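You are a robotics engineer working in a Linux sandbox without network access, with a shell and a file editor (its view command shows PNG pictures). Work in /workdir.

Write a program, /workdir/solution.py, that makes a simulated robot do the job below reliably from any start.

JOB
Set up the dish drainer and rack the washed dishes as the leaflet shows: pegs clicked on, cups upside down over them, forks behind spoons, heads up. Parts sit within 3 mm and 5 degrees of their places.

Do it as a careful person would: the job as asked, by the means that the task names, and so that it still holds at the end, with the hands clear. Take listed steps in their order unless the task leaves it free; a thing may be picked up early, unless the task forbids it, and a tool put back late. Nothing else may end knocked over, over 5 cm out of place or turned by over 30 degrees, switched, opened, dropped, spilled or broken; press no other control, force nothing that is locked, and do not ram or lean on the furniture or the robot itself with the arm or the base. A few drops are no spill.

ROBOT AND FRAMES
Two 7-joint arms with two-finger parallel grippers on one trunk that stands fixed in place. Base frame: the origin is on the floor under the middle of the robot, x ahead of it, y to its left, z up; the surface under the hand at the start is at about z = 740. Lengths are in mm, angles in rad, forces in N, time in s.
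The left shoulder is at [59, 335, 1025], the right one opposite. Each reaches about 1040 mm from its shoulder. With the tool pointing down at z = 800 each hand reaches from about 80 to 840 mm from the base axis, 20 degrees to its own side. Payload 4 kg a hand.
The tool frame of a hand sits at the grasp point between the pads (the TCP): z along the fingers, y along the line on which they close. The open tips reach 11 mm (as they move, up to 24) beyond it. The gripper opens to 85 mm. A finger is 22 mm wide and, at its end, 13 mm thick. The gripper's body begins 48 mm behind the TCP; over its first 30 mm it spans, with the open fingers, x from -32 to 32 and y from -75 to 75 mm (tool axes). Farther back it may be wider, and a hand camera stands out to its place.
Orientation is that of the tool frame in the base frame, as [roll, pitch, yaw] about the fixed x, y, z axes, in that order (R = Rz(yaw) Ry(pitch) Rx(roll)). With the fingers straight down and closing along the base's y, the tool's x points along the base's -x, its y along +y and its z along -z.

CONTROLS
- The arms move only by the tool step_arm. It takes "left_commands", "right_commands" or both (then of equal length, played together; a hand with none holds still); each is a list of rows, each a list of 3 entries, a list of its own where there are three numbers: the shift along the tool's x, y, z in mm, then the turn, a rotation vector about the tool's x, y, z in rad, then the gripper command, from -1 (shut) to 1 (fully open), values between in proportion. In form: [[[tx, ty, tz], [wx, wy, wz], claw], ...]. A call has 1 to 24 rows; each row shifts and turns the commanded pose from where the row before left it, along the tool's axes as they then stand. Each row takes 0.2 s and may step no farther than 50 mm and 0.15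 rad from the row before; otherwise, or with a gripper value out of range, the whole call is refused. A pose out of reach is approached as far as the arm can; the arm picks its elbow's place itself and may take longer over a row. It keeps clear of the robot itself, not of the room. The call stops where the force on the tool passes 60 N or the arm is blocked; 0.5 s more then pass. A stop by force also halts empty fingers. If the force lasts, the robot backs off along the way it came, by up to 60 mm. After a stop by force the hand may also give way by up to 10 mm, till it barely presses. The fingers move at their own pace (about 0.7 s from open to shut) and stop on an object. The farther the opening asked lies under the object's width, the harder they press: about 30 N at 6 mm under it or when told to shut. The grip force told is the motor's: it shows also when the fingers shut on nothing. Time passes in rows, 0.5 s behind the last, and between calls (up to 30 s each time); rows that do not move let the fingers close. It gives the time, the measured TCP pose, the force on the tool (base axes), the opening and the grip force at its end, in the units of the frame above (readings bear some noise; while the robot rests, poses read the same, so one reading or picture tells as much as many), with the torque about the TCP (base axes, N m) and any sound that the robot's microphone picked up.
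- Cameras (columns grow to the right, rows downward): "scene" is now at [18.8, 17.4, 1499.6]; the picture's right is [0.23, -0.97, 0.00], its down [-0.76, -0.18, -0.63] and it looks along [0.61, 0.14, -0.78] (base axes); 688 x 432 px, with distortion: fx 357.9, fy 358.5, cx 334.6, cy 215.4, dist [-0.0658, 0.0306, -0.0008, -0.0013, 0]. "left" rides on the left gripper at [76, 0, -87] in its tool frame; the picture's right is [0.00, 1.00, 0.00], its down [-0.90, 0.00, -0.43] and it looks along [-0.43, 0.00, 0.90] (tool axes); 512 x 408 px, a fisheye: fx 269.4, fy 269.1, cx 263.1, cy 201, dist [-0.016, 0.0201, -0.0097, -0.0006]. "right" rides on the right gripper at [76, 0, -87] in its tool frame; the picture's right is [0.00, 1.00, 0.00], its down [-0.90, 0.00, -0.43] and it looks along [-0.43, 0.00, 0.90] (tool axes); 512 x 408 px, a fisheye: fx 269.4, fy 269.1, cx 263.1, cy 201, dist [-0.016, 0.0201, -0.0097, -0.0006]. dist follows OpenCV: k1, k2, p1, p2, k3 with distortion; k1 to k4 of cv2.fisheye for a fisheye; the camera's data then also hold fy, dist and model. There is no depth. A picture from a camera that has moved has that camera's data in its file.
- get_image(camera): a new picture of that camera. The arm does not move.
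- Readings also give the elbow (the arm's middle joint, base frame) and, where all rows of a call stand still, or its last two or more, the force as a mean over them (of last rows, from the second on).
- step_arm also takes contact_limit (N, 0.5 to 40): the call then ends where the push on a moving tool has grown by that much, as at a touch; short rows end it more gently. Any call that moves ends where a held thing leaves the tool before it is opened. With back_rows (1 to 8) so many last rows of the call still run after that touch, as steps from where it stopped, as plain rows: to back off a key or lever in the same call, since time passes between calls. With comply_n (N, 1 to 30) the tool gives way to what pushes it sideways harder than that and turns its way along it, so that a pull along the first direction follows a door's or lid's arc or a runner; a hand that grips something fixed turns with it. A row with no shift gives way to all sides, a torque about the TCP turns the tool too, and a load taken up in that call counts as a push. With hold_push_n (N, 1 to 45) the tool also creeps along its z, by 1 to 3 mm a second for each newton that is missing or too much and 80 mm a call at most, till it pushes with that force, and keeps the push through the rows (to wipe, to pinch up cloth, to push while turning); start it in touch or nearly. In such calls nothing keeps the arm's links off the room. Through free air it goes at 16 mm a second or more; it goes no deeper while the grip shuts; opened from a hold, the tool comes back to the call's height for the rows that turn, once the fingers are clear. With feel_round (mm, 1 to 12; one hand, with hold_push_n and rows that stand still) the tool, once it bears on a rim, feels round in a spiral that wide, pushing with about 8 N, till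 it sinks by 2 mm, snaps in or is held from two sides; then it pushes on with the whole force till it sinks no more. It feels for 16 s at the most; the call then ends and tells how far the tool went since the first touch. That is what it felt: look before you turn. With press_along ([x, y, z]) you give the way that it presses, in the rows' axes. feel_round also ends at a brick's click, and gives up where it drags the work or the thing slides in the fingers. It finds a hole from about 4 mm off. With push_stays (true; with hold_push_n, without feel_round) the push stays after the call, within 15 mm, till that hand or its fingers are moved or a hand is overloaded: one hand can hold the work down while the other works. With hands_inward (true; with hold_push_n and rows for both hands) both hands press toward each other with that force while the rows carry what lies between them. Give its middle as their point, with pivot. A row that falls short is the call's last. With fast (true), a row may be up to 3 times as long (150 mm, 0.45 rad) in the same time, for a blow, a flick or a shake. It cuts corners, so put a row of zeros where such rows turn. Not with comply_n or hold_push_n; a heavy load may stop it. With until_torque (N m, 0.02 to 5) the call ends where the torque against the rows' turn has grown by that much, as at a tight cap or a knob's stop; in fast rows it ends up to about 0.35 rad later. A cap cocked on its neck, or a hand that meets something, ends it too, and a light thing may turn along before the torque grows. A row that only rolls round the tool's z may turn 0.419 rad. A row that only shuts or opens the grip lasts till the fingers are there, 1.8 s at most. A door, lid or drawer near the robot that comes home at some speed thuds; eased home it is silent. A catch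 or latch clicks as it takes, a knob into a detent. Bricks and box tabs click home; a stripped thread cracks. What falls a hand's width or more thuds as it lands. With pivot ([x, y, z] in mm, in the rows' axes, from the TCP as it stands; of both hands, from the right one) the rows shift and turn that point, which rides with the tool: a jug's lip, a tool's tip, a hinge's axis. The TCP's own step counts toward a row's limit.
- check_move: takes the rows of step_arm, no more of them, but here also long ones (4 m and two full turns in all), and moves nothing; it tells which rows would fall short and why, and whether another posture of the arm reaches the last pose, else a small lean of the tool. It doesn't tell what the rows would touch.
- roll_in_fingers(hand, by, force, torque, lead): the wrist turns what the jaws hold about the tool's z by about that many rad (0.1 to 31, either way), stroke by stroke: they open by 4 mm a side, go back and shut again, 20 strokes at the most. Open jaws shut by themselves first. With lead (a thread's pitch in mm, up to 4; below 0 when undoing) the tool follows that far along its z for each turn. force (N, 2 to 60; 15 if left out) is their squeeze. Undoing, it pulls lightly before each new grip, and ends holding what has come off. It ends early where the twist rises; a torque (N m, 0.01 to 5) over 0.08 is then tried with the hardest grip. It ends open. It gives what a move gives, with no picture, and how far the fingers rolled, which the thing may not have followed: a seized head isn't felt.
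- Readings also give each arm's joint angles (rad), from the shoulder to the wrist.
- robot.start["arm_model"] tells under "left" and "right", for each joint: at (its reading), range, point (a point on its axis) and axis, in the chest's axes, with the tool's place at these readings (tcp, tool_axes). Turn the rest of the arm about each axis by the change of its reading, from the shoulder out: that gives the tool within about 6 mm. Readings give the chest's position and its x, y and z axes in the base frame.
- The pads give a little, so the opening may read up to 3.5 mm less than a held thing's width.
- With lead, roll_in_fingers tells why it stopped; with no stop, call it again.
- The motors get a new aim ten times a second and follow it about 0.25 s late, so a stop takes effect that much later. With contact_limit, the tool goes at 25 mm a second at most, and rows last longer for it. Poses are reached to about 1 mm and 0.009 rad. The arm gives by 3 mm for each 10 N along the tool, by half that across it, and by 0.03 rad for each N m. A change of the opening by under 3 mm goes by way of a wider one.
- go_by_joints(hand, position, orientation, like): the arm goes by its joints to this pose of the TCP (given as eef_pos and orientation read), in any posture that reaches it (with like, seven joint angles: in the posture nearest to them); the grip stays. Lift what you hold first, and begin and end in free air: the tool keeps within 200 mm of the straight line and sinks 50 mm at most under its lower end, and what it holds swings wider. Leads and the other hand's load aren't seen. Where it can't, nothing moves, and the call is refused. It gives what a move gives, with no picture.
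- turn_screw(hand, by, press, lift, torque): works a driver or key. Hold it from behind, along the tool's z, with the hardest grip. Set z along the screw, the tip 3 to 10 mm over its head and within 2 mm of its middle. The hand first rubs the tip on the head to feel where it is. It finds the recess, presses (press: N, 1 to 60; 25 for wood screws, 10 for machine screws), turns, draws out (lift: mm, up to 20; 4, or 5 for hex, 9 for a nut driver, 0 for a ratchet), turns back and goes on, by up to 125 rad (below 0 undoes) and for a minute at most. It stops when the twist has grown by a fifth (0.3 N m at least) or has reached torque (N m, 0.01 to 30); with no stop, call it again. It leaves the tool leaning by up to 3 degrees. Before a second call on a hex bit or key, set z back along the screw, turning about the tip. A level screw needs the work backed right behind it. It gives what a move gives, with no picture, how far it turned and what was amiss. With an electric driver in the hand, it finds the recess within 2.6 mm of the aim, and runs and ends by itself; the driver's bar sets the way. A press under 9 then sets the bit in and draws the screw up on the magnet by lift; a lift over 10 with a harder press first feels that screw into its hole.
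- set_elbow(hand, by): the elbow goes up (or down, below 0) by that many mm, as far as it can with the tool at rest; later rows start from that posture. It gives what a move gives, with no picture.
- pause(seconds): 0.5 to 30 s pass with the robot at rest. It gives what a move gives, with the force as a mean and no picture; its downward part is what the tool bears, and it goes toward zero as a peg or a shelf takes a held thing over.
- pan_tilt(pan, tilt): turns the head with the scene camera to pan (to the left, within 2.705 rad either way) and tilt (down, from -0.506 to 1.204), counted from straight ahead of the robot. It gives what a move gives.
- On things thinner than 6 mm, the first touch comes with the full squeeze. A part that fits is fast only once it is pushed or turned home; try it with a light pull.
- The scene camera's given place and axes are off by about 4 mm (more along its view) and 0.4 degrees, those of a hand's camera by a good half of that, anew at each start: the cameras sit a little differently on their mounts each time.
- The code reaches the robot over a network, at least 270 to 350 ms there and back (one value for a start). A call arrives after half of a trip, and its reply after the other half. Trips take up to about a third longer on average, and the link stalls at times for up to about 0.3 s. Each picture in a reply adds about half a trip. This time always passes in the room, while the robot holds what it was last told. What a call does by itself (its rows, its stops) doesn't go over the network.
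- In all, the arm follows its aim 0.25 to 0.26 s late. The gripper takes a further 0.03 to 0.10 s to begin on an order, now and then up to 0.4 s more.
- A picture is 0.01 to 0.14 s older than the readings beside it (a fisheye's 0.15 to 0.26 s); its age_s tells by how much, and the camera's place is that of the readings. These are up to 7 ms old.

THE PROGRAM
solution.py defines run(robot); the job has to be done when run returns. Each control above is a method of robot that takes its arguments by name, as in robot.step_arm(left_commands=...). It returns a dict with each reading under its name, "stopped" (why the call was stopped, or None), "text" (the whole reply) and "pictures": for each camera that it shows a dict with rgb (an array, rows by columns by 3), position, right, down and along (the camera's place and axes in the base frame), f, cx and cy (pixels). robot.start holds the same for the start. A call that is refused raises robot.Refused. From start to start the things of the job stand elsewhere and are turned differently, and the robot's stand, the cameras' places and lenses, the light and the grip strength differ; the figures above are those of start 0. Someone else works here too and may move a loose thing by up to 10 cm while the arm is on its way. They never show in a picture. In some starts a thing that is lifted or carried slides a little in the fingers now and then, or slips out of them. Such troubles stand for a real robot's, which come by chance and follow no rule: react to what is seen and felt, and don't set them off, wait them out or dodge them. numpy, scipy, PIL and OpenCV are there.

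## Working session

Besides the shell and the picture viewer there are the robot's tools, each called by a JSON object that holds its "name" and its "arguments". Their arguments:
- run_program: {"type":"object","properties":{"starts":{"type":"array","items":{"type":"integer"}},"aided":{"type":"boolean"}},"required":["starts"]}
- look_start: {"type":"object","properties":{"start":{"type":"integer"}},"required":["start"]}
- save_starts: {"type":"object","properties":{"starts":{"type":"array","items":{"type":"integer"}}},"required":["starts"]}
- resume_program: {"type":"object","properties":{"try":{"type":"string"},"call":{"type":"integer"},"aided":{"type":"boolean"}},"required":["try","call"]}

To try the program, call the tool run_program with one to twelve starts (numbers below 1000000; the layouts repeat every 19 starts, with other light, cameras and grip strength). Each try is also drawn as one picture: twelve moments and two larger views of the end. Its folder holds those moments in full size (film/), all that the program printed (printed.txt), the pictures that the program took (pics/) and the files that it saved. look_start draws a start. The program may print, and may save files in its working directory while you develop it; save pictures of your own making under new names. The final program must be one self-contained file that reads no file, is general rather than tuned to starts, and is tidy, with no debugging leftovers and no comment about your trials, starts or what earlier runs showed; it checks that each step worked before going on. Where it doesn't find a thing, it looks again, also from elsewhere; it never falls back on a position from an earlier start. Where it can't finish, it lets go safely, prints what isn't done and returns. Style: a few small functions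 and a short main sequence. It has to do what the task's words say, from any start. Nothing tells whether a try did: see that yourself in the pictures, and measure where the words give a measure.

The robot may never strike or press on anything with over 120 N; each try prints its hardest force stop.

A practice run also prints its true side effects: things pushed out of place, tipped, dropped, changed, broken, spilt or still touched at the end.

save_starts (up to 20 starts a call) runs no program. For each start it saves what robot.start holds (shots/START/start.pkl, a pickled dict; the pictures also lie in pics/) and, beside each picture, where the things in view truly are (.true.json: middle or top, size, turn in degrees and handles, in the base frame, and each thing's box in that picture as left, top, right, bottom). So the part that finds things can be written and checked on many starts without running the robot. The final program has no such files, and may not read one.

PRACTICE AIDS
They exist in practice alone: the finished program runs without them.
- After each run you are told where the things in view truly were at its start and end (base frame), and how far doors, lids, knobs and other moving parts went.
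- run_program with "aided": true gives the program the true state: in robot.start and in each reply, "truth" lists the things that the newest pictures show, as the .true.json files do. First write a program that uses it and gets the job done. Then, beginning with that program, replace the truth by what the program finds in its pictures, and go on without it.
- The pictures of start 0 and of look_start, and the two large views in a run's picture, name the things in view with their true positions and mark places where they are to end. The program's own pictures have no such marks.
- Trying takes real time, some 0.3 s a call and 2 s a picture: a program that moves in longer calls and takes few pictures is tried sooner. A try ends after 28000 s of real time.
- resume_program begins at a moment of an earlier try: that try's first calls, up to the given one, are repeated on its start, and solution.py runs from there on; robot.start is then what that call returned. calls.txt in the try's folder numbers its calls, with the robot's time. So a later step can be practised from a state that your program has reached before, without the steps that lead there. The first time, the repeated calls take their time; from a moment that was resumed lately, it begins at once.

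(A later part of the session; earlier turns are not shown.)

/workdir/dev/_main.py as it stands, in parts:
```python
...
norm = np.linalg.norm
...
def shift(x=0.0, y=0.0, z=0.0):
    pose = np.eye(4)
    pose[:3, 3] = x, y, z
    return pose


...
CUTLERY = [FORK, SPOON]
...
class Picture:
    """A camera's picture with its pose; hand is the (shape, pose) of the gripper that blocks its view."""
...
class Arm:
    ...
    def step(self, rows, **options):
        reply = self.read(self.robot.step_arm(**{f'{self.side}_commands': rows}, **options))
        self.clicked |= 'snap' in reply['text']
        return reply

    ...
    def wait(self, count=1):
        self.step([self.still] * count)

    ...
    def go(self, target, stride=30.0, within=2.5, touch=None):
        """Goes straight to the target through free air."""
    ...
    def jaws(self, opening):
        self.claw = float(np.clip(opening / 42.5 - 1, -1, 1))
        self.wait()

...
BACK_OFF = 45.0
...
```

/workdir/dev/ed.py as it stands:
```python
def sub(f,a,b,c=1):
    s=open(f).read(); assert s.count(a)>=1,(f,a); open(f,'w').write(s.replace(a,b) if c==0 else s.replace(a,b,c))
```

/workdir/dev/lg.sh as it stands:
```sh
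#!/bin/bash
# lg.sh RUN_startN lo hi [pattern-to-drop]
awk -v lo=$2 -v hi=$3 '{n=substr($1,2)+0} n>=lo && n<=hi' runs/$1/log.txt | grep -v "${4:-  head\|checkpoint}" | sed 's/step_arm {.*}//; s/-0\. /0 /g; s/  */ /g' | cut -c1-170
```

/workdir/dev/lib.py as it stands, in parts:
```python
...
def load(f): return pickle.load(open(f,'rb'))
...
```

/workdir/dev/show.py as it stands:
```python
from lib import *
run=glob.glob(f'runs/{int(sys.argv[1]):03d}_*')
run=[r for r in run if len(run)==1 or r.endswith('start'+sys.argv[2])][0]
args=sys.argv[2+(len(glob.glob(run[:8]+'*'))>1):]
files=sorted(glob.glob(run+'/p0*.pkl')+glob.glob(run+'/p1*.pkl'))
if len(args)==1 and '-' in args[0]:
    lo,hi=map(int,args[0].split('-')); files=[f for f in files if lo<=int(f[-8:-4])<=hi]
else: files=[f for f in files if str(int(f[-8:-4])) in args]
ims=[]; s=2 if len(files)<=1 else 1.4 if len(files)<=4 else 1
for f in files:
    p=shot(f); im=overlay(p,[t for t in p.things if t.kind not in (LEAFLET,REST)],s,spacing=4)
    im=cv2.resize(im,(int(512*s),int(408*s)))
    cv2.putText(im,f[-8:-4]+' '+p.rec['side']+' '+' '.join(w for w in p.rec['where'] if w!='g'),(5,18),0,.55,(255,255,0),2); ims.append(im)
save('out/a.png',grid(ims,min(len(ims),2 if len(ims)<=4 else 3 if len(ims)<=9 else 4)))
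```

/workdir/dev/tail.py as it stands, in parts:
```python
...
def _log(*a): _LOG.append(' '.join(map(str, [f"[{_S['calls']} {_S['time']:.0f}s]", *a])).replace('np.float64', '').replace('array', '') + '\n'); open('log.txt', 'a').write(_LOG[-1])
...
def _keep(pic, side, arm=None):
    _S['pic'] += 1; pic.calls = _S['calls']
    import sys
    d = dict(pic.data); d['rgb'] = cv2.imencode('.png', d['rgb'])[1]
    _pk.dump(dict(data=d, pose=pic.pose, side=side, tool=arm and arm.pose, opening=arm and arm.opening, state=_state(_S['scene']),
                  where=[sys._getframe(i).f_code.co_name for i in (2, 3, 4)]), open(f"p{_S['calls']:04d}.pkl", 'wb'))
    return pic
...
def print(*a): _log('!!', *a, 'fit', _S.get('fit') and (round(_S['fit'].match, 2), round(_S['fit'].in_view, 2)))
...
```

```bash
cd /workdir && for s in 39 40 44 45; do echo "== $s"; awk '/PLAN (fork|spoon)/{on=1} /PLAN cup/{on=0} on' runs/034_start$s/log.txt | grep -E 'PLAN|seat|place|load' | sed 's/-0\. /0 /g; s/  */ /g' | cut -c1-130; done | head -130
```

```text
== 39
[407 928s] PLAN fork@[ 375. -166. 758.] right grasp 0 cost 7.1 None 2s
[422 969s] load [ 2.8 0. 1.6 0. -1. 0. ] match 0.76 view 0.51 open 11.9
[426 981s] load [0 0. 0 0 0. -0.] match 0.61 view 0.51 open 11.9
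[435 1000s] seat True calls 4 to [ 0.9 -0.5 -0.7] 0.3deg F [-0.1 -1. 1.2]
[439 1006s] place [ 0. 0 0. 0.3 0. 0. ] match 0.70 view 0.45 dr [ 1.4 -0.4 -0.7]
[439 1006s] PLAN fork@[ 399. -291. 758.] right grasp 0 cost 7.3 None 1s
[453 1041s] load [ 0. 0. 0. 0 0 -0.] match 0.65 view 0.52 open 12.2
[457 1053s] load [-1.2 0.1 1.2 0. 0 0. ] match 0.67 view 0.52 open 12.2
[465 1071s] seat True calls 3 to [ 0.9 -0.8 1.3] 0.3deg F [-0.4 0. 0.4]
[469 1076s] place [ 0. 0 0. 0.5 0. 0. ] match 0.63 view 0.45 dr [ 1. -0.2 1.4]
[469 1076s] PLAN fork@[ 409. -332. 758.] right grasp 0 cost 7.4 None 1s
[482 1108s] load [-3.6 0. 4.9 0. -1.3 0.1] match 0.73 view 0.57 open 12.1
[486 1119s] load [0. 0. 0. 0. 0. 0.] match 0.68 view 0.57 open 12.1
[495 1139s] seat True calls 4 to [ 0.1 0.5 -3.1] 0.7deg F [-0.7 -0.2 1.3]
[499 1144s] place [ 0. 0 0. -0.2 7.8 0 ] match 0.75 view 0.44 dr [-10.2 1.3 -2.1]
[499 1144s] PLAN spoon@[ 382. -210. 758.] right grasp 0 cost 7.4 None 1s
[513 1177s] load [-0.2 0.1 0.6 0 0.8 0 ] match 0.82 view 0.46 open 11.9
[517 1188s] load [ 0. 0. 0. 0 0 -0.] match 0.66 view 0.47 open 11.9
[525 1207s] seat True calls 3 to [ 0.6 0 1.9] 0.3deg F [ 0.3 -0.8 0.7]
[529 1213s] place [ 0. 0 0. 0.4 -5.5 0 ] match 0.69 view 0.53 dr [ 8.1 -0.1 2.3]
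[529 1213s] PLAN spoon@[ 391. -250. 758.] right grasp 0 cost 7.6 None 1s
[542 1244s] load [ 0. 0. 0. 0 0 -0.] match 0.68 view 0.51 open 12.0
[546 1255s] load [0 0. 0. 0 0. -0.] match 0.66 view 0.51 open 12.0
[555 1275s] seat True calls 4 to [ 1. 0 1.9] 0.4deg F [0.2 1.2 1.4]
[559 1281s] place [0 0 0. -0.2 7.5 0 ] match 0.74 view 0.44 dr [-9.2 0.6 2.5]
[559 1281s] PLAN spoon@[ 417. -372. 758.] right grasp 0 cost 7.8 None 1s
[574 1315s] load [ 0. 0. 0. 0 0 -0.] match 0.72 view 0.51 open 12.2
[578 1327s] load [0 0. 0. 0 0. -0.] match 0.64 view 0.51 open 12.2
[586 1346s] seat True calls 3 to [0.9 0.9 2.9] 0.2deg F [0. 0.2 0.5]
[590 1350s] place [ 0. 0. 0. -0.2 0. 0 ] match 0.64 view 0.44 dr [0.8 0.7 2.8]
== 40
[359 852s] PLAN fork@[ 339. -291. 758.] right grasp 2 cost 7.4 None 2s
[373 894s] load [ 3.6 0.1 1.1 0 -0.7 0. ] match 0.72 view 0.66 open 12.0
[377 909s] load [0 0. 0. 0 0. -0.] match 0.58 view 0.66 open 12.0
[386 930s] seat True calls 4 to [-0.3 -0.6 -1.2] 0.3deg F [-0.9 0.4 0.5]
[390 936s] place [ 0. 0 0. 0.2 0 0 ] match 0.67 view 0.40 dr [-0.3 -0.3 -1.2]
[390 936s] PLAN fork@[ 362. -127. 758.] right grasp 0 cost 7.5 None 2s
[403 972s] load [-2.8 0.1 1.2 0 0.5 0 ] match 0.83 view 0.67 open 11.9
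[407 984s] load [ 0. 0. 0. 0 0. -0.] match 0.63 view 0.67 open 11.9
[414 1002s] seat True calls 2 to [ 1. -0.3 0.9] 0.1deg F [-0.3 0.8 1.7]
[418 1008s] place [ 0. 0 0 0.7 -5.5 0 ] match 0.74 view 0.44 dr [8.5 0. 1.3]
[418 1008s] PLAN fork@[ 345. -249. 758.] right grasp 0 cost 7.7 None 1s
[431 1040s] load [-3. 0. 7.3 0. -1.8 0.1] match 0.61 view 0.70 open 12.0
[435 1051s] load [0 0. 0. 0. 0. 0.] match 0.56 view 0.70 open 12.0
[443 1069s] seat True calls 3 to [ 0.1 -0.2 -3.1] 0.2deg F [-0.1 -0.7 0.2]
[447 1074s] place [ 0. 0 0. 0.3 8. 0 ] match 0.81 view 0.39 dr [-10.6 1.3 -2.3]
[447 1074s] PLAN spoon@[ 356. -168. 758.] right grasp 0 cost 7.6 None 1s
[461 1106s] load [0 0 0. 0. 0. 0.] match 0.65 view 0.67 open 12.1
[465 1117s] load [ 0. 0. 0. 0 0. -0.] match 0.57 view 0.67 open 12.1
[472 1134s] seat True calls 2 to [ 1. -0.1 1.8] 0.2deg F [-0.9 0.2 0.6]
[476 1140s] place [0 0 0. 0.4 -6.1 0. ] match 0.72 view 0.44 dr [ 9.3 -0.3 2.3]
[476 1140s] PLAN spoon@[ 334. -331. 758.] right grasp 0 cost 7.7 None 1s
[489 1171s] load [0 0 0 0. 0. 0.] match 0.60 view 0.66 open 12.1
[493 1182s] load [0 0. 0. 0 0. -0.] match 0.59 view 0.66 open 12.1
[502 1202s] seat True calls 4 to [ 0.1 -0.1 2.6] 0.1deg F [ 0.2 -0.4 0.9]
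[506 1208s] place [0 0 0 0.1 -0.1 0 ] match 0.73 view 0.45 dr [0.1 0. 2.6]
[506 1208s] PLAN spoon@[ 351. -210. 758.] right grasp 0 cost 8.1 None 1s
[520 1239s] load [0 0. 0. 0. 0. 0.] match 0.62 view 0.67 open 12.0
[524 1250s] load [0 0. 0. 0. 0.1 0. ] match 0.56 view 0.67 open 12.0
[531 1268s] seat True calls 2 to [ 0.8 -0.9 2.2] 0.3deg F [-0.2 -0.2 0.7]
[535 1274s] place [ 0. 0 0 0.6 -0.2 0. ] match 0.75 view 0.45 dr [ 1.3 -0.1 2.3]
== 44
[352 848s] PLAN fork@[ 506. -257. 758.] right grasp 0 cost 6.4 None 2s
[366 890s] load [0 0. 0. 0. 0. 0.] match 0.80 view 0.67 open 12.0
[370 902s] load [ 0. 0. 0. 0 0. 0.] match 0.75 view 0.67 open 12.0
[377 920s] seat True calls 2 to [0.1 0.1 1. ] 0.4deg F [ 0.4 -0.8 1. ]
[381 926s] place [0 0 0. 0.2 0 0. ] match 0.77 view 0.39 dr [0.2 0.5 1. ]
[381 926s] PLAN fork@[ 509. -383. 758.] right grasp 0 cost 6.3 None 3s
[394 962s] load [-3.3 0 6.5 0. -1.7 0. ] match 0.77 view 0.70 open 12.0
[398 975s] load [0 0 0 0. 0. -0.] match 0.69 view 0.70 open 12.0
[405 993s] seat True calls 2 to [ 0.9 0.3 -3.1] 0.6deg F [-0.4 0. 0.2]
[409 998s] place [0 0. 0. -0.2 0 0. ] match 0.76 view 0.46 dr [ 1.2 0. -2.9]
[409 998s] PLAN fork@[ 505. -426. 758.] right grasp 2 cost 7.7 None 1s
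[422 1032s] load [ 0. 0. 0. 0. 0 0.] match 0.76 view 0.68 open 12.3
[426 1044s] load [0. 0. 0. 0. 0. 0.] match 0.75 view 0.68 open 12.3
[433 1061s] seat True calls 2 to [-0.1 0.8 2.5] 0.3deg F [0.2 0.6 0.5]
[437 1067s] place [0 0. 0 -0.1 4. 0 ] match 0.79 view 0.40 dr [-5.3 0.4 2.8]
[437 1067s] PLAN spoon@[ 507. -343. 758.] right grasp 0 cost 6.4 None 1s
[451 1099s] load [0 0. 0. 0 0. -0.] match 0.83 view 0.67 open 12.1
[455 1111s] load [ 0. 0. 0. 0 0. -0.] match 0.76 view 0.67 open 12.1
[462 1128s] seat True calls 2 to [0.1 0.2 1.9] 0.3deg F [-0.4 0.9 0.6]
[466 1133s] place [0 0. 0. 0.2 -5.9 0 ] match 0.75 view 0.52 dr [8.2 0.8 2.4]
[466 1133s] PLAN spoon@[ 507. -301. 758.] right grasp 0 cost 6.4 None 1s
[479 1163s] load [0 0. 0 0 0. -0.] match 0.86 view 0.66 open 12.1
[483 1175s] load [ 0. 0. 0. 0 0. -0.] match 0.68 view 0.66 open 12.1
[490 1193s] seat True calls 2 to [0.2 0.3 1.6] 0.3deg F [0.1 0. 0.3]
[494 1199s] place [ 0. 0 0 0.5 -5.1 0. ] match 0.70 view 0.45 dr [6.9 1.3 1.8]
[494 1199s] PLAN spoon@[ 509. -466. 758.] right grasp 0 cost 6.5 None 1s
[507 1230s] load [0 0. 0. 0 0. -0.] match 0.85 view 0.66 open 12.0
[511 1244s] load [ 0. 0. 0. 0 0. -0.] match 0.76 view 0.66 open 12.0
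[518 1262s] seat True calls 2 to [0.1 0.4 1.6] 0.1deg F [0. 0.8 1. ]
[522 1267s] place [ 0. 0 0. 0.1 0. 0. ] match 0.74 view 0.45 dr [0.1 0.5 1.7]
== 45
[355 841s] PLAN fork@[ 329. -245. 758.] right grasp 2 cost 8.5 None 2s
[368 878s] load [0 0.1 -0.7 0. 1.3 0. ] match 0.87 view 0.67 open 12.2
[374 893s] load [ 0. 0. 0. 0 0. 0.] match 0.81 view 0.67 open 12.2
[381 911s] seat True calls 2 to [ 0.5 -0.5 -1.3] 0.2deg F [ 0.2 -0.6 1.5]
[385 917s] place [0 0 0. 0.2 0 0. ] match 0.73 view 0.45 dr [ 1.3 -0.3 -1.3]
[385 917s] PLAN fork@[ 336. -371. 758.] right grasp 2 cost 7.8 None 3s
[398 960s] load [ 0. 0. 0. 0 0 -0.] match 0.85 view 0.68 open 12.0
[402 980s] load [0 0. 0. 0 0. 0.] match 0.69 view 0.68 open 12.0
[410 998s] seat True calls 3 to [ 0.2 -0.2 2.8] 0.3deg F [-0.2 0.5 1.3]
[414 1003s] place [ 0. 0 0. 0.1 0. 0. ] match 0.75 view 0.45 dr [0.3 0. 2.8]
[414 1003s] PLAN fork@[ 339. -413. 758.] right grasp 2 cost 8.5 None 1s
[427 1041s] load [-2.6 0. 3.8 0. -1. 0.1] match 0.79 view 0.69 open 12.0
[431 1060s] load [0 0. 0. 0 0. -0.] match 0.66 view 0.70 open 12.0
[438 1076s] seat True calls 2 to [-0.3 -0.1 0. ] 0.3deg F [ 1.6 -0.1 1. ]
[442 1082s] place [ 0. 0 0. 0.3 7.6 0. ] match 0.87 view 0.39 dr [-10.4 0.6 0.8]
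[442 1082s] PLAN spoon@[ 330. -289. 758.] right grasp 2 cost 7.7 None 1s
[455 1111s] load [0 0. 0. 0 0.1 0 ] match 0.85 view 0.67 open 12.1
[459 1123s] load [ 0. 0. 0. 0 0. -0.] match 0.74 view 0.67 open 12.1
[467 1141s] seat True calls 3 to [ 0.6 -0.7 1.8] 0.4deg F [ 0. -0.4 0.9]
[471 1146s] place [ 0. 0 0. 0.1 -5.2 0 ] match 0.77 view 0.44 dr [ 7.5 -0.8 2.2]
[471 1146s] PLAN spoon@[ 333. -329. 758.] right grasp 2 cost 8.2 None 1s
[486 1185s] load [ 0.2 0.1 -1.5 0 1.3 -0.1] match 0.86 view 0.66 open 12.2
[492 1211s] load [ 0.1 0.1 0.9 0 -0.5 -0.1] match 0.84 view 0.65 open 12.2
[499 1228s] seat True calls 2 to [0.6 0. 2. ] 0.2deg F [-0.2 -0.1 1.1]
[503 1233s] place [ 0. 0 0. 0 6.6 0 ] match 0.71 view 0.46 dr [-8.1 0.2 2.6]
[503 1233s] PLAN spoon@[ 340. -455. 758.] right grasp 2 cost 9.1 None 1s
[516 1269s] load [0 0. 0. 0. 0. 0.] match 0.73 view 0.68 open 11.8
[521 1291s] load [ 0. 0. 0. 0 0. 0.] match 0.73 view 0.68 open 11.8
[530 1311s] seat True calls 4 to [ 0.9 -0.1 1.6] 0.4deg F [-0.3 -0.3 1.1]
[534 1316s] place [ 0. 0 0. 0.1 -5.3 0 ] match 0.70 view 0.45 dr [8. 0. 2.]
```

View /workdir/start0/pics/000_scene.png

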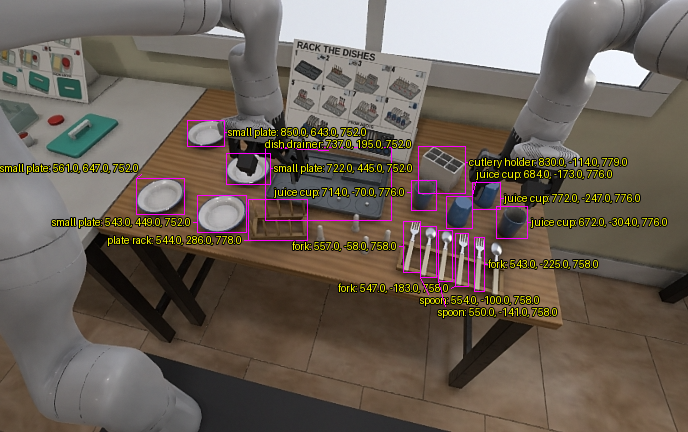

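```bash
cd /workdir && python -c "
import json
d=json.load(open('shots/2/pics/000_scene.true.json')); print(d.keys())
for t in d['things'][9:13]: print(t)
"; cat dev/exp_jam.py; ls dev; grep -l truth dev/*.py; head -c 1500 runs/034_start40/printed.txt; ls runs/034_start40/pics | head; ls runs/034_start40/film
```

```text
dict_keys(['time_s', 'things'])
{'name': 'juice cup', 'centre': [598.0, -302.0, 776.0], 'size': [58.0, 57.0, 72.0], 'yaw': -86.0, 'tilt': 180, 'foot_top_z': [740.0, 812.0], 'box': [497, 176, 528, 206]}
{'name': 'cutlery holder', 'centre': [632.0, -132.0, 779.0], 'size': [106.0, 58.0, 78.0], 'yaw': 7.0, 'tilt': 0, 'foot_top_z': [740.0, 818.0], 'box': [438, 140, 469, 190]}
{'name': 'fork', 'centre': [362.0, -125.0, 758.0], 'size': [21.0, 8.0, 155.0], 'yaw': 82.0, 'tilt': 90, 'foot_top_z': [754.0, 762.0], 'box': [423, 227, 447, 282]}
{'name': 'fork', 'centre': [344.0, -250.0, 758.0], 'size': [21.0, 8.0, 155.0], 'yaw': 82.0, 'tilt': 90, 'foot_top_z': [754.0, 762.0], 'box': [475, 246, 496, 305]}

def experiment(sc):
    fill(sc, STEPS[1], STEPS[1].places[0])
    row = sorted([t for t in sc.loose() if t.kind in CUTLERY], key=lambda t: t.middle[1])
    for i, sign, yaw, dz in ((1, -1, 0, 4), (3, 1, 18, 25)):
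        try:
            thing = min([t for t in sc.loose() if t.kind in CUTLERY], key=lambda t: norm(t.middle - row[i].middle)); sc.handled = thing
            arm, grasp = next(iter(costs_at(itertools.product(sc.arms, grasps_of(thing.kind, False)), thing.kind, thing.pose, sc.others(thing), True)))
            before = thing.pose; _take(sc, arm, thing, grasp)
            goal = nudged(before, shift(*moved(before, thing.kind.shape.middle)), [_RNG.uniform(-8, 8), sign * _RNG.uniform(16, 26), dz + 8, 0, 0, _RNG.uniform(-1, 1) * yaw])
            arm.glide(goal @ inv(arm.held), touch=3); _log('DROP', _desc(thing))
            arm.jaws(grasp.release); arm.load = None; arm.go(shift(z=45) @ arm.pose)
        except (Trouble, StopIteration) as e: print(e)
        recover(sc)
_main.py
base.py
build.py
cal.py
cam.py
col.py
col2.py
dry.py
e1.py
e2.py
ed.py
exp_jam.py
ff.py
ffb.py
fitshape.py
kin.py
lg.sh
lib.py
m2.py
m3.py
meas.py
mos.py
mos2.py
pegs.py
pl.py
plates.py
plates2.py
seq.py
show.py
t1.py
t2.py
t3.py
t4.py
t5.py
t6.py
t7.py
t8.py
t9.py
tail.py
tail_x.py
x1.py
dev/dry.py
dev/lib.py
dev/t1.py
[680 1646s] FINISHED

000_left.json
000_left.png
000_right.json
000_right.png
000_scene.json
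000_scene.png
006_scene.json
006_scene.png
009_left.json
009_left.png
00_0s.png
01_63s.png
02_164s.png
03_263s.png
04_388s.png
05_638s.png
06_781s.png
07_1002s.png
08_1135s.png
09_1268s.png
10_1591s.png
11_1646s.png
```

```bash
cd /workdir && cat > dev/exp_lean.py <<'E'

def _tlog(tag, arm, thing, rep):
    m = thing.middle
    c = [t for t in rep.get('truth', []) if t['name'] in ('fork', 'spoon') and norm(np.array(t['centre']) - m) < 22]
    if c:
        t = min(c, key=lambda t: norm(np.array(t['centre']) - m)); up = thing.pose[:3, 2]
        _log('   TRUTH', tag, t['name'], 'true-est', np.array(t['centre']) - m, 'tilt', t['tilt'], 'est', round(np.degrees(np.arccos(up[2])), 1), 'z', t['foot_top_z'], 'yaw', t['yaw'], 'box', t['box'], 'F', arm.force, round(arm.opening, 1))
    else: _log('   TRUTH', tag, 'none')
def _peek(tag, arm, thing):
    rep = arm.robot.get_image(camera=arm.side); _tlog(tag, arm, thing, rep)
    _keep(Picture(rep['pictures'][arm.side], arm.pose @ arm.camera, (arm.shape, arm.pose)), arm.side, arm)
_seat0 = seat
def seat(arm, above, target, step, attempt):
    if step.kind in CUTLERY: _peek('above', arm, arm.load)
    r = _seat0(arm, above, target, step, attempt)
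    if step.kind in CUTLERY: _peek('seated', arm, arm.load)
    return r
def let_go(arm):
    thing = arm.load; arm.load = None
    arm.jaws(arm.grasp.release)
    if thing.kind in CUTLERY: arm.wait(4); _peek('opened', arm, thing)
    arm.go(arm.pose @ shift(z=-BACK_OFF), stride=15)
    if thing.kind in CUTLERY: _peek('backed', arm, thing)
_cl0 = check_load
def check_load(sc, arm, pic):
    if arm.load.kind in CUTLERY: _peek('before fit', arm, arm.load)
    _cl0(sc, arm, pic)
E
python dev/build.py --exp dev/exp_lean.py --skip "plate rack,peg,plate,cup" --caps 500,1500; python dev/show.py 034 40 431 435 447 476
```

```text
(no output)
```

View /workdir/out/a.png

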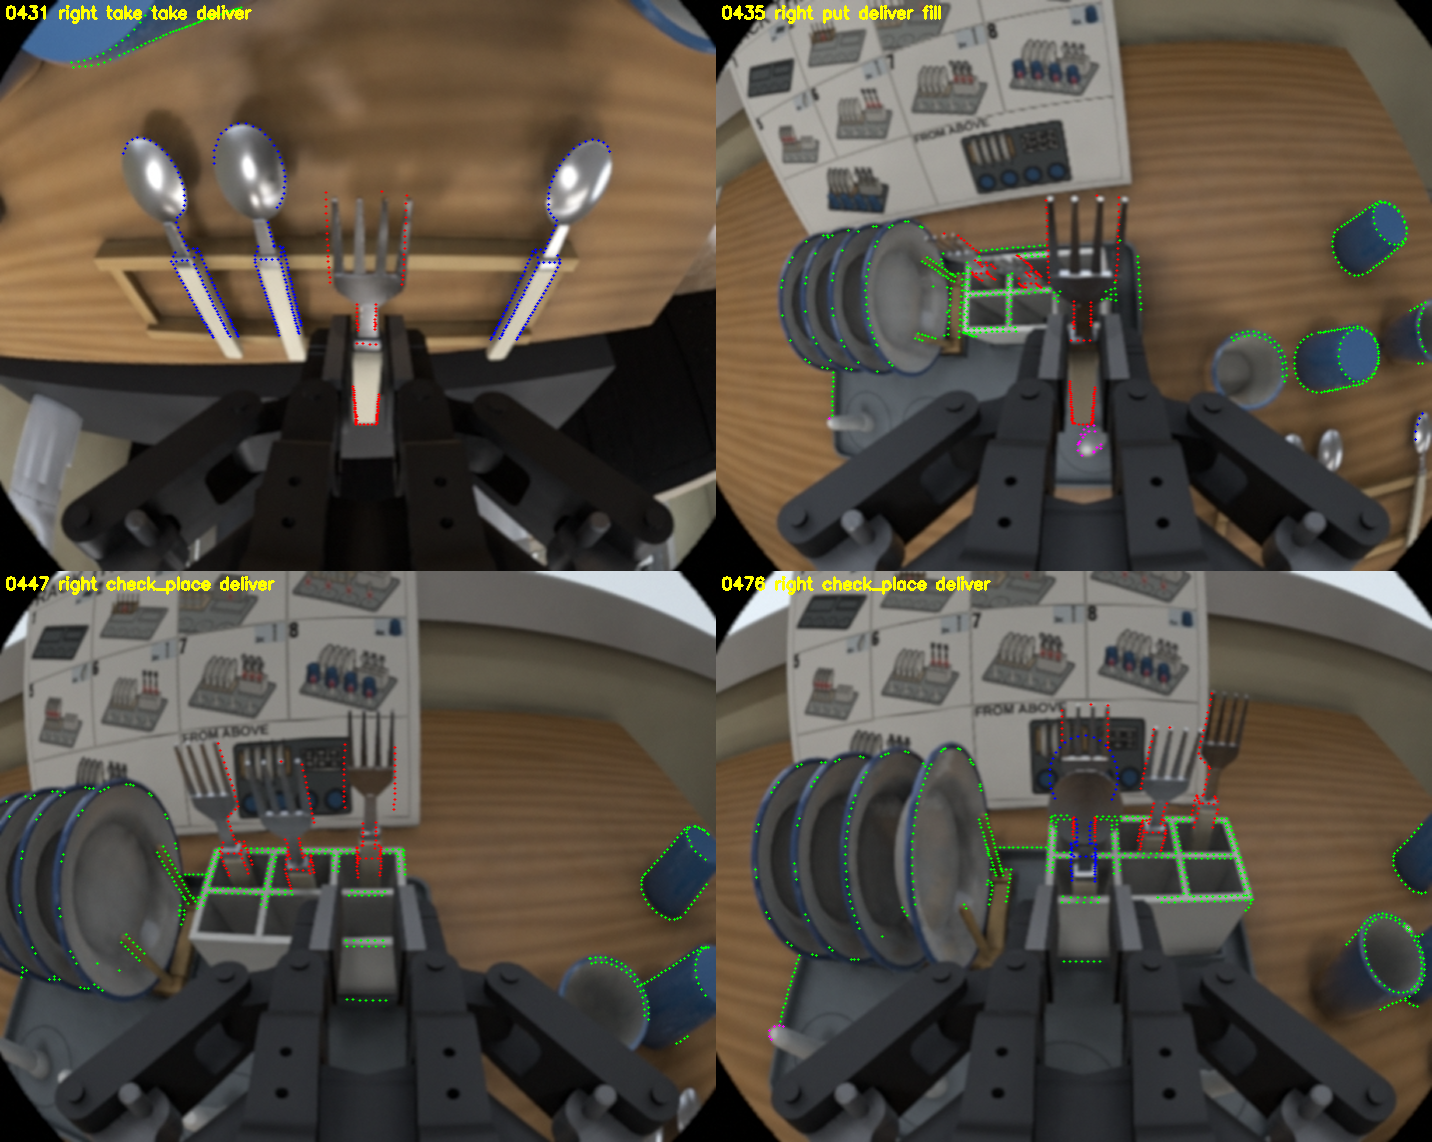

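{"name": "run_program", "arguments": {"starts": [39,40,44,45], "aided": true}}

```text
start 39: the program ran to its end; ended at 218 s after 79 calls; force stops 0; side effects: dr fork1 is still touched; picture: runs/035_start39/film.png
truly, at the start (base frame, mm): dish drainer middle [594.0, 81.0, 752.0], turned -89.0 degrees; plate rack middle [360.0, 201.0, 778.0], turned -87.0 degrees; small plate middle [408.0, 380.0, 752.0], turned -170.0 degrees; small plate middle [382.0, 575.0, 752.0], turned 15.0 degrees; small plate middle [576.0, 341.0, 752.0], turned -87.0 degrees; small plate middle [616.0, 519.0, 752.0], turned 82.0 degrees; juice cup middle [541.0, -147.0, 776.0], turned -150.0 degrees; juice cup middle [560.0, -245.0, 776.0], turned -106.0 degrees; juice cup middle [539.0, -358.0, 776.0], turned -91.0 degrees; juice cup middle [705.0, -335.0, 776.0], turned -58.0 degrees; cutlery holder middle [668.0, -186.0, 779.0], turned 87.0 degrees; fork middle [373.0, -168.0, 758.0], turned 102.0 degrees; fork middle [399.0, -291.0, 758.0], turned 102.0 degrees; fork middle [407.0, -332.0, 758.0], turned 102.0 degrees; spoon middle [382.0, -209.0, 758.0], turned 102.0 degrees; spoon middle [390.0, -250.0, 758.0], turned 102.0 degrees
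truly, at the end (base frame, mm): dish drainer middle [594.0, 81.0, 752.0], turned -89.0 degrees; plate rack middle [360.0, 201.0, 778.0], turned -87.0 degrees; small plate middle [408.0, 380.0, 752.0], turned -170.0 degrees; small plate middle [382.0, 575.0, 752.0], turned 15.0 degrees; small plate middle [576.0, 341.0, 752.0], turned -87.0 degrees; small plate middle [616.0, 519.0, 752.0], turned 82.0 degrees; juice cup middle [541.0, -147.0, 776.0], turned -150.0 degrees; juice cup middle [560.0, -245.0, 776.0], turned -106.0 degrees; juice cup middle [539.0, -358.0, 776.0], turned -91.0 degrees; juice cup middle [705.0, -335.0, 776.0], turned -58.0 degrees; cutlery holder middle [644.0, -4.0, 787.0], turned 91.0 degrees; fork middle [373.0, -168.0, 799.0], turned 102.0 degrees; fork middle [399.0, -291.0, 758.0], turned 102.0 degrees; fork middle [407.0, -332.0, 758.0], turned 102.0 degrees; spoon middle [382.0, -209.0, 758.0], turned 102.0 degrees; spoon middle [390.0, -250.0, 758.0], turned 102.0 degrees

start 40: the program ran to its end; ended at 244 s after 90 calls; force stops 0; side effects: dr fork2 is still touched; picture: runs/035_start40/film.png
truly, at the start (base frame, mm): dish drainer middle [537.0, 111.0, 752.0], turned -95.0 degrees; plate rack middle [336.0, 222.0, 778.0], turned -97.0 degrees; small plate middle [386.0, 446.0, 752.0], turned 175.0 degrees; small plate middle [427.0, 624.0, 752.0], turned 71.0 degrees; small plate middle [589.0, 395.0, 752.0], turned -34.0 degrees; small plate middle [715.0, 592.0, 752.0], turned -120.0 degrees; juice cup middle [499.0, -128.0, 776.0], turned -90.0 degrees; juice cup middle [492.0, -226.0, 776.0], turned -86.0 degrees; juice cup middle [491.0, -326.0, 776.0], turned -96.0 degrees; juice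 cup middle [598.0, -302.0, 776.0], turned -86.0 degrees; cutlery holder middle [632.0, -132.0, 779.0], turned 7.0 degrees; fork middle [362.0, -125.0, 758.0], turned 82.0 degrees; fork middle [344.0, -250.0, 758.0], turned 82.0 degrees; fork middle [338.0, -291.0, 758.0], turned 82.0 degrees; spoon middle [356.0, -167.0, 758.0], turned 82.0 degrees; spoon middle [350.0, -208.0, 758.0], turned 82.0 degrees
truly, at the end (base frame, mm): dish drainer middle [537.0, 111.0, 752.0], turned -95.0 degrees; plate rack middle [336.0, 222.0, 778.0], turned -97.0 degrees; small plate middle [386.0, 446.0, 752.0], turned 175.0 degrees; small plate middle [427.0, 624.0, 752.0], turned 71.0 degrees; small plate middle [589.0, 395.0, 752.0], turned -34.0 degrees; small plate middle [715.0, 592.0, 752.0], turned -120.0 degrees; juice cup middle [499.0, -128.0, 776.0], turned -90.0 degrees; juice cup middle [492.0, -226.0, 776.0], turned -86.0 degrees; juice cup middle [491.0, -326.0, 776.0], turned -96.0 degrees; juice cup middle [598.0, -302.0, 776.0], turned -86.0 degrees; cutlery holder middle [576.0, 22.0, 787.0], turned 85.0 degrees; fork middle [362.0, -125.0, 758.0], turned 82.0 degrees; fork middle [343.0, -249.0, 797.0], turned 81.0 degrees; fork middle [338.0, -291.0, 758.0], turned 82.0 degrees; spoon middle [356.0, -167.0, 758.0], turned 82.0 degrees; spoon middle [350.0, -208.0, 758.0], turned 82.0 degrees

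start 44: the program ran to its end; ended at 309 s after 98 calls; force stops 0; side effects: dr fork1 is still touched; picture: runs/035_start44/film.png
truly, at the start (base frame, mm): dish drainer middle [682.0, -32.0, 752.0], turned -87.0 degrees; plate rack middle [484.0, 105.0, 778.0], turned -91.0 degrees; small plate middle [493.0, 267.0, 752.0], turned -98.0 degrees; small plate middle [518.0, 468.0, 752.0], turned 88.0 degrees; small plate middle [656.0, 227.0, 752.0], turned -96.0 degrees; small plate middle [753.0, 452.0, 752.0], turned -163.0 degrees; juice cup middle [681.0, -264.0, 776.0], turned -83.0 degrees; juice cup middle [650.0, -351.0, 776.0], turned -89.0 degrees; juice cup middle [641.0, -443.0, 776.0], turned -97.0 degrees; juice cup middle [720.0, -434.0, 776.0], turned -82.0 degrees; cutlery holder middle [815.0, -286.0, 779.0], turned 123.0 degrees; fork middle [506.0, -258.0, 758.0], turned 91.0 degrees; fork middle [507.0, -384.0, 758.0], turned 91.0 degrees; fork middle [508.0, -426.0, 758.0], turned 91.0 degrees; spoon middle [506.0, -300.0, 758.0], turned 91.0 degrees; spoon middle [507.0, -342.0, 758.0], turned 91.0 degrees
truly, at the end (base frame, mm): dish drainer middle [682.0, -32.0, 752.0], turned -87.0 degrees; plate rack middle [484.0, 105.0, 778.0], turned -91.0 degrees; small plate middle [493.0, 267.0, 752.0], turned -98.0 degrees; small plate middle [518.0, 468.0, 752.0], turned 88.0 degrees; small plate middle [656.0, 227.0, 752.0], turned -96.0 degrees; small plate middle [753.0, 452.0, 752.0], turned -163.0 degrees; juice cup middle [681.0, -264.0, 776.0], turned -83.0 degrees; juice cup middle [650.0, -351.0, 776.0], turned -89.0 degrees; juice cup middle [641.0, -443.0, 776.0], turned -97.0 degrees; juice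 cup middle [720.0, -434.0, 776.0], turned -82.0 degrees; cutlery holder middle [733.0, -115.0, 787.0], turned -87.0 degrees; fork middle [506.0, -259.0, 797.0], turned 91.0 degrees; fork middle [507.0, -384.0, 758.0], turned 91.0 degrees; fork middle [508.0, -426.0, 758.0], turned 91.0 degrees; spoon middle [506.0, -300.0, 758.0], turned 91.0 degrees; spoon middle [507.0, -342.0, 758.0], turned 91.0 degrees

start 45: the program ran to its end; ended at 226 s after 88 calls; force stops 0; side effects: dr fork1 is still touched; picture: runs/035_start45/film.png
truly, at the start (base frame, mm): dish drainer middle [491.0, 30.0, 752.0], turned -92.0 degrees; plate rack middle [307.0, 118.0, 778.0], turned -91.0 degrees; small plate middle [321.0, 290.0, 752.0], turned -95.0 degrees; small plate middle [329.0, 464.0, 752.0], turned -97.0 degrees; small plate middle [521.0, 309.0, 752.0], turned -152.0 degrees; small plate middle [562.0, 527.0, 752.0], turned 13.0 degrees; juice cup middle [490.0, -196.0, 776.0], turned -80.0 degrees; juice cup middle [483.0, -302.0, 776.0], turned -100.0 degrees; juice cup middle [486.0, -427.0, 776.0], turned -91.0 degrees; juice cup middle [646.0, -324.0, 776.0], turned -97.0 degrees; cutlery holder middle [627.0, -216.0, 779.0], turned 59.0 degrees; fork middle [328.0, -246.0, 758.0], turned 93.0 degrees; fork middle [335.0, -371.0, 758.0], turned 93.0 degrees; fork middle [337.0, -413.0, 758.0], turned 93.0 degrees; spoon middle [330.0, -287.0, 758.0], turned 93.0 degrees; spoon middle [332.0, -329.0, 758.0], turned 93.0 degrees
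truly, at the end (base frame, mm): dish drainer middle [491.0, 30.0, 752.0], turned -92.0 degrees; plate rack middle [307.0, 118.0, 778.0], turned -91.0 degrees; small plate middle [321.0, 290.0, 752.0], turned -95.0 degrees; small plate middle [329.0, 464.0, 752.0], turned -97.0 degrees; small plate middle [521.0, 309.0, 752.0], turned -152.0 degrees; small plate middle [562.0, 527.0, 752.0], turned 13.0 degrees; juice cup middle [490.0, -196.0, 776.0], turned -80.0 degrees; juice cup middle [483.0, -302.0, 776.0], turned -100.0 degrees; juice cup middle [486.0, -427.0, 776.0], turned -91.0 degrees; juice cup middle [646.0, -324.0, 776.0], turned -97.0 degrees; cutlery holder middle [537.0, -56.0, 787.0], turned 88.0 degrees; fork middle [327.0, -246.0, 797.0], turned 93.0 degrees; fork middle [335.0, -371.0, 758.0], turned 93.0 degrees; fork middle [337.0, -413.0, 758.0], turned 93.0 degrees; spoon middle [330.0, -287.0, 758.0], turned 93.0 degrees; spoon middle [332.0, -329.0, 758.0], turned 93.0 degrees
```

```bash
cd /workdir; tail -14 runs/035_start39/log.txt; for s in 40 44; do grep -E '!!' runs/035_start$s/log.txt; done
```

```text
[64 188s] checkpoint real 212s mem 253
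[64 188s] PLAN fork@[ 374. -167.  758.] right grasp 0 cost 6.9  None 2s
[69 200s]   review fork:0.2 spoon:0.4 spoon:0.3 peg:1.9 fork:0.6 peg:2.3 fork:1.0 cup:-
[71 205s]   review fork:2.3 spoon:- spoon:0.1 fork:1.0 peg:0.4 peg:0.3 fork:1.3 cup:-
[76 216s]   closed 12.0 of 11.4 slide [-0.6 -0.  -0.5 -0.  -0.3  0. ] F [ 0.5 -1.3 -0.7]
[79 217s] ^^^^^^^^^^^^^
  File "solution.py", line 2120, in _peek
    rep = arm.robot.get_image(camera=arm.side); _tlog(tag, arm, thing, rep)
                                                ~~~~~^^^^^^^^^^^^^^^^^^^^^^
  File "solution.py", line 2117, in _tlog
    _log('   TRUTH', tag, t['name'], 'true-est', np.(t['centre']) - m, 'tilt', t['tilt'], 'est', round(np.degrees(np.arccos(up[2])), 1), 'z', t['foot_top_z'], 'yaw', t['yaw'], 'box', t['box'], 'F', arm.force, round(arm.opening, 1))
                                                                                                                                                                                            ~^^^^^^^
KeyError: 'box'

[67 203s] !! Trying again: things have changed round the fork. fit ((0.84), (0.93))
```

```bash
cd /workdir && python - <<'E'
import sys; sys.path.insert(0,'dev')
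from ed import sub
sub('dev/exp_lean.py',"""'tilt', t['tilt'], 'est', round(np.degrees(np.arccos(up[2])), 1), 'z', t['foot_top_z'], 'yaw', t['yaw'], 'box', t['box'],""","""'tilt', t.get('tilt'), 'est', round(np.degrees(np.arccos(min(up[2], 1))), 1), 'z', t.get('foot_top_z'), 'yaw', t.get('yaw'), {k: v for k, v in t.items() if k not in ('name', 'centre', 'size', 'yaw', 'tilt', 'foot_top_z')},""")
E
python dev/build.py --exp dev/exp_lean.py --skip "plate rack,peg,plate,cup" --caps 500,1500; bash dev/lg.sh 035_start44 62 80
```

```text
[63 192s] host [ 0.1 0. 0 0. 0 0 ] match 0.76 view 0.69 now [679.5 -31.5] 2.88 1s
[63 192s] place [ 1.8 -0.1 0. 0. 0. 0 ] match 0.84 view 0.93 dr [-0.3 -0.1 -0.2]
[63 192s] PLAN fork@[ 507. -298. 758.] right grasp 0 cost 6.3 None 1s
[67 203s] review fork:1.2! spoon:5.6! spoon:2.2 fork:1.8 fork:2.2 cup:- peg:2.1
[67 203s] !! Trying again: things have changed round the fork. fit ((0.84), (0.93))
[67 203s] CLEAR [(None, 85.0, ([ 199.6, 560.4, 1080. ])), (None, 28.5, ([ 548.5, -296.9, 855.7]))]
[73 220s] review plate:- plate:- plate:- plate:1.1 cup:- cup:- cup:- cup:- fork:- spoon:- spoon:- fork:- fork:- peg:- peg:- peg:- peg:- plate:-
[75 229s] review cup:0.6 cup:- cup:- fork:- spoon:- spoon:0.9 fork:5.3 fork:- peg:1.8
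[77 238s] review cup:1.0 cup:1.6 cup:- fork:0.7 spoon:- spoon:0.4 fork:0.4 fork:1.2 peg:2.5
[79 244s] review cup:0.6 cup:1.1 cup:- fork:1.4 spoon:- spoon:1.0 fork:1.9 fork:0.9 peg:-
[79 244s] multi fork:ok spoon:ok spoon:ok fork:ok fork:ok
[79 244s] FALLEN fork near [ 507. -299. 770.] -> ('spoon@[ 506. -300. 758.]', 'up', [-1.0, 0.0, 0.0]) 16s
```

{"name": "run_program", "arguments": {"starts": [39,40,44,45], "aided": true}}

```text
start 39: the program ran to its end; ended at 655 s after 296 calls; force stops 0; side effects: none; picture: runs/036_start39/film.png
truly, at the start (base frame, mm): dish drainer middle [594.0, 81.0, 752.0], turned -89.0 degrees; plate rack middle [360.0, 201.0, 778.0], turned -87.0 degrees; small plate middle [408.0, 380.0, 752.0], turned -170.0 degrees; small plate middle [382.0, 575.0, 752.0], turned 15.0 degrees; small plate middle [576.0, 341.0, 752.0], turned -87.0 degrees; small plate middle [616.0, 519.0, 752.0], turned 82.0 degrees; juice cup middle [541.0, -147.0, 776.0], turned -150.0 degrees; juice cup middle [560.0, -245.0, 776.0], turned -106.0 degrees; juice cup middle [539.0, -358.0, 776.0], turned -91.0 degrees; juice cup middle [705.0, -335.0, 776.0], turned -58.0 degrees; cutlery holder middle [668.0, -186.0, 779.0], turned 87.0 degrees; fork middle [373.0, -168.0, 758.0], turned 102.0 degrees; fork middle [399.0, -291.0, 758.0], turned 102.0 degrees; fork middle [407.0, -332.0, 758.0], turned 102.0 degrees; spoon middle [382.0, -209.0, 758.0], turned 102.0 degrees; spoon middle [390.0, -250.0, 758.0], turned 102.0 degrees
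truly, at the end (base frame, mm): dish drainer middle [594.0, 81.0, 752.0], turned -89.0 degrees; plate rack middle [360.0, 201.0, 778.0], turned -87.0 degrees; small plate middle [408.0, 380.0, 752.0], turned -170.0 degrees; small plate middle [382.0, 575.0, 752.0], turned 15.0 degrees; small plate middle [576.0, 341.0, 752.0], turned -87.0 degrees; small plate middle [616.0, 519.0, 752.0], turned 82.0 degrees; juice cup middle [541.0, -147.0, 776.0], turned -150.0 degrees; juice cup middle [560.0, -245.0, 776.0], turned -106.0 degrees; juice cup middle [539.0, -358.0, 776.0], turned -91.0 degrees; juice cup middle [705.0, -335.0, 776.0], turned -58.0 degrees; cutlery holder middle [644.0, -4.0, 787.0], turned 91.0 degrees; fork middle [655.0, 31.0, 829.0], turned 91.0 degrees; fork middle [659.0, -3.0, 829.0], turned 91.0 degrees; fork middle [656.0, -38.0, 829.0], turned 91.0 degrees; spoon middle [622.0, -4.0, 829.0], turned 91.0 degrees; spoon middle [638.0, 32.0, 829.0], turned 91.0 degrees
[296 654s] FINISHED

start 40: the program ran to its end; ended at 664 s after 299 calls; force stops 0; side effects: none; picture: runs/036_start40/film.png
truly, at the start (base frame, mm): dish drainer middle [537.0, 111.0, 752.0], turned -95.0 degrees; plate rack middle [336.0, 222.0, 778.0], turned -97.0 degrees; small plate middle [386.0, 446.0, 752.0], turned 175.0 degrees; small plate middle [427.0, 624.0, 752.0], turned 71.0 degrees; small plate middle [589.0, 395.0, 752.0], turned -34.0 degrees; small plate middle [715.0, 592.0, 752.0], turned -120.0 degrees; juice cup middle [499.0, -128.0, 776.0], turned -90.0 degrees; juice cup middle [492.0, -226.0, 776.0], turned -86.0 degrees; juice cup middle [491.0, -326.0, 776.0], turned -96.0 degrees; juice cup middle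 [598.0, -302.0, 776.0], turned -86.0 degrees; cutlery holder middle [632.0, -132.0, 779.0], turned 7.0 degrees; fork middle [362.0, -125.0, 758.0], turned 82.0 degrees; fork middle [344.0, -250.0, 758.0], turned 82.0 degrees; fork middle [338.0, -291.0, 758.0], turned 82.0 degrees; spoon middle [356.0, -167.0, 758.0], turned 82.0 degrees; spoon middle [350.0, -208.0, 758.0], turned 82.0 degrees
truly, at the end (base frame, mm): dish drainer middle [537.0, 111.0, 752.0], turned -95.0 degrees; plate rack middle [336.0, 222.0, 778.0], turned -97.0 degrees; small plate middle [386.0, 446.0, 752.0], turned 175.0 degrees; small plate middle [427.0, 624.0, 752.0], turned 71.0 degrees; small plate middle [589.0, 395.0, 752.0], turned -34.0 degrees; small plate middle [715.0, 592.0, 752.0], turned -120.0 degrees; juice cup middle [499.0, -128.0, 776.0], turned -90.0 degrees; juice cup middle [492.0, -226.0, 776.0], turned -86.0 degrees; juice cup middle [491.0, -326.0, 776.0], turned -96.0 degrees; juice cup middle [598.0, -302.0, 776.0], turned -86.0 degrees; cutlery holder middle [577.0, 21.0, 787.0], turned 85.0 degrees; fork middle [581.0, 19.0, 829.0], turned 85.0 degrees; fork middle [593.0, 54.0, 829.0], turned 85.0 degrees; fork middle [595.0, -14.0, 829.0], turned 85.0 degrees; spoon middle [566.0, 57.0, 830.0], turned 84.0 degrees; spoon middle [563.0, 22.0, 830.0], turned 85.0 degrees
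[295 664s] FINISHED

start 44: the program ran to its end; ended at 654 s after 293 calls; force stops 0; side effects: none; picture: runs/036_start44/film.png
truly, at the start (base frame, mm): dish drainer middle [682.0, -32.0, 752.0], turned -87.0 degrees; plate rack middle [484.0, 105.0, 778.0], turned -91.0 degrees; small plate middle [493.0, 267.0, 752.0], turned -98.0 degrees; small plate middle [518.0, 468.0, 752.0], turned 88.0 degrees; small plate middle [656.0, 227.0, 752.0], turned -96.0 degrees; small plate middle [753.0, 452.0, 752.0], turned -163.0 degrees; juice cup middle [681.0, -264.0, 776.0], turned -83.0 degrees; juice cup middle [650.0, -351.0, 776.0], turned -89.0 degrees; juice cup middle [641.0, -443.0, 776.0], turned -97.0 degrees; juice cup middle [720.0, -434.0, 776.0], turned -82.0 degrees; cutlery holder middle [815.0, -286.0, 779.0], turned 123.0 degrees; fork middle [506.0, -258.0, 758.0], turned 91.0 degrees; fork middle [507.0, -384.0, 758.0], turned 91.0 degrees; fork middle [508.0, -426.0, 758.0], turned 91.0 degrees; spoon middle [506.0, -300.0, 758.0], turned 91.0 degrees; spoon middle [507.0, -342.0, 758.0], turned 91.0 degrees
truly, at the end (base frame, mm): dish drainer middle [682.0, -32.0, 752.0], turned -87.0 degrees; plate rack middle [484.0, 105.0, 778.0], turned -91.0 degrees; small plate middle [493.0, 267.0, 752.0], turned -98.0 degrees; small plate middle [518.0, 468.0, 752.0], turned 88.0 degrees; small plate middle [656.0, 227.0, 752.0], turned -96.0 degrees; small plate middle [753.0, 452.0, 752.0], turned -163.0 degrees; juice cup middle [681.0, -264.0, 776.0], turned -83.0 degrees; juice cup middle [650.0, -351.0, 776.0], turned -89.0 degrees; juice cup middle [641.0, -443.0, 776.0], turned -97.0 degrees; juice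 cup middle [720.0, -434.0, 776.0], turned -82.0 degrees; cutlery holder middle [735.0, -115.0, 787.0], turned -87.0 degrees; fork middle [747.0, -80.0, 829.0], turned 92.0 degrees; fork middle [747.0, -114.0, 829.0], turned 92.0 degrees; fork middle [749.0, -149.0, 829.0], turned 92.0 degrees; spoon middle [730.0, -117.0, 829.0], turned 93.0 degrees; spoon middle [731.0, -149.0, 829.0], turned 93.0 degrees
[290 654s] FINISHED

start 45: the program ran to its end; ended at 703 s after 309 calls; force stops 0; side effects: none; picture: runs/036_start45/film.png
truly, at the start (base frame, mm): dish drainer middle [491.0, 30.0, 752.0], turned -92.0 degrees; plate rack middle [307.0, 118.0, 778.0], turned -91.0 degrees; small plate middle [321.0, 290.0, 752.0], turned -95.0 degrees; small plate middle [329.0, 464.0, 752.0], turned -97.0 degrees; small plate middle [521.0, 309.0, 752.0], turned -152.0 degrees; small plate middle [562.0, 527.0, 752.0], turned 13.0 degrees; juice cup middle [490.0, -196.0, 776.0], turned -80.0 degrees; juice cup middle [483.0, -302.0, 776.0], turned -100.0 degrees; juice cup middle [486.0, -427.0, 776.0], turned -91.0 degrees; juice cup middle [646.0, -324.0, 776.0], turned -97.0 degrees; cutlery holder middle [627.0, -216.0, 779.0], turned 59.0 degrees; fork middle [328.0, -246.0, 758.0], turned 93.0 degrees; fork middle [335.0, -371.0, 758.0], turned 93.0 degrees; fork middle [337.0, -413.0, 758.0], turned 93.0 degrees; spoon middle [330.0, -287.0, 758.0], turned 93.0 degrees; spoon middle [332.0, -329.0, 758.0], turned 93.0 degrees
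truly, at the end (base frame, mm): dish drainer middle [491.0, 30.0, 752.0], turned -92.0 degrees; plate rack middle [307.0, 118.0, 778.0], turned -91.0 degrees; small plate middle [321.0, 290.0, 752.0], turned -95.0 degrees; small plate middle [329.0, 464.0, 752.0], turned -97.0 degrees; small plate middle [521.0, 309.0, 752.0], turned -152.0 degrees; small plate middle [562.0, 527.0, 752.0], turned 13.0 degrees; juice cup middle [490.0, -196.0, 776.0], turned -80.0 degrees; juice cup middle [483.0, -302.0, 776.0], turned -100.0 degrees; juice cup middle [486.0, -427.0, 776.0], turned -91.0 degrees; juice cup middle [646.0, -324.0, 776.0], turned -97.0 degrees; cutlery holder middle [536.0, -57.0, 787.0], turned 88.0 degrees; fork middle [559.0, -23.0, 829.0], turned 88.0 degrees; fork middle [548.0, -92.0, 829.0], turned 88.0 degrees; fork middle [547.0, -59.0, 829.0], turned 88.0 degrees; spoon middle [515.0, -22.0, 829.0], turned 88.0 degrees; spoon middle [514.0, -57.0, 829.0], turned 88.0 degrees
[301 703s] FINISHED
```

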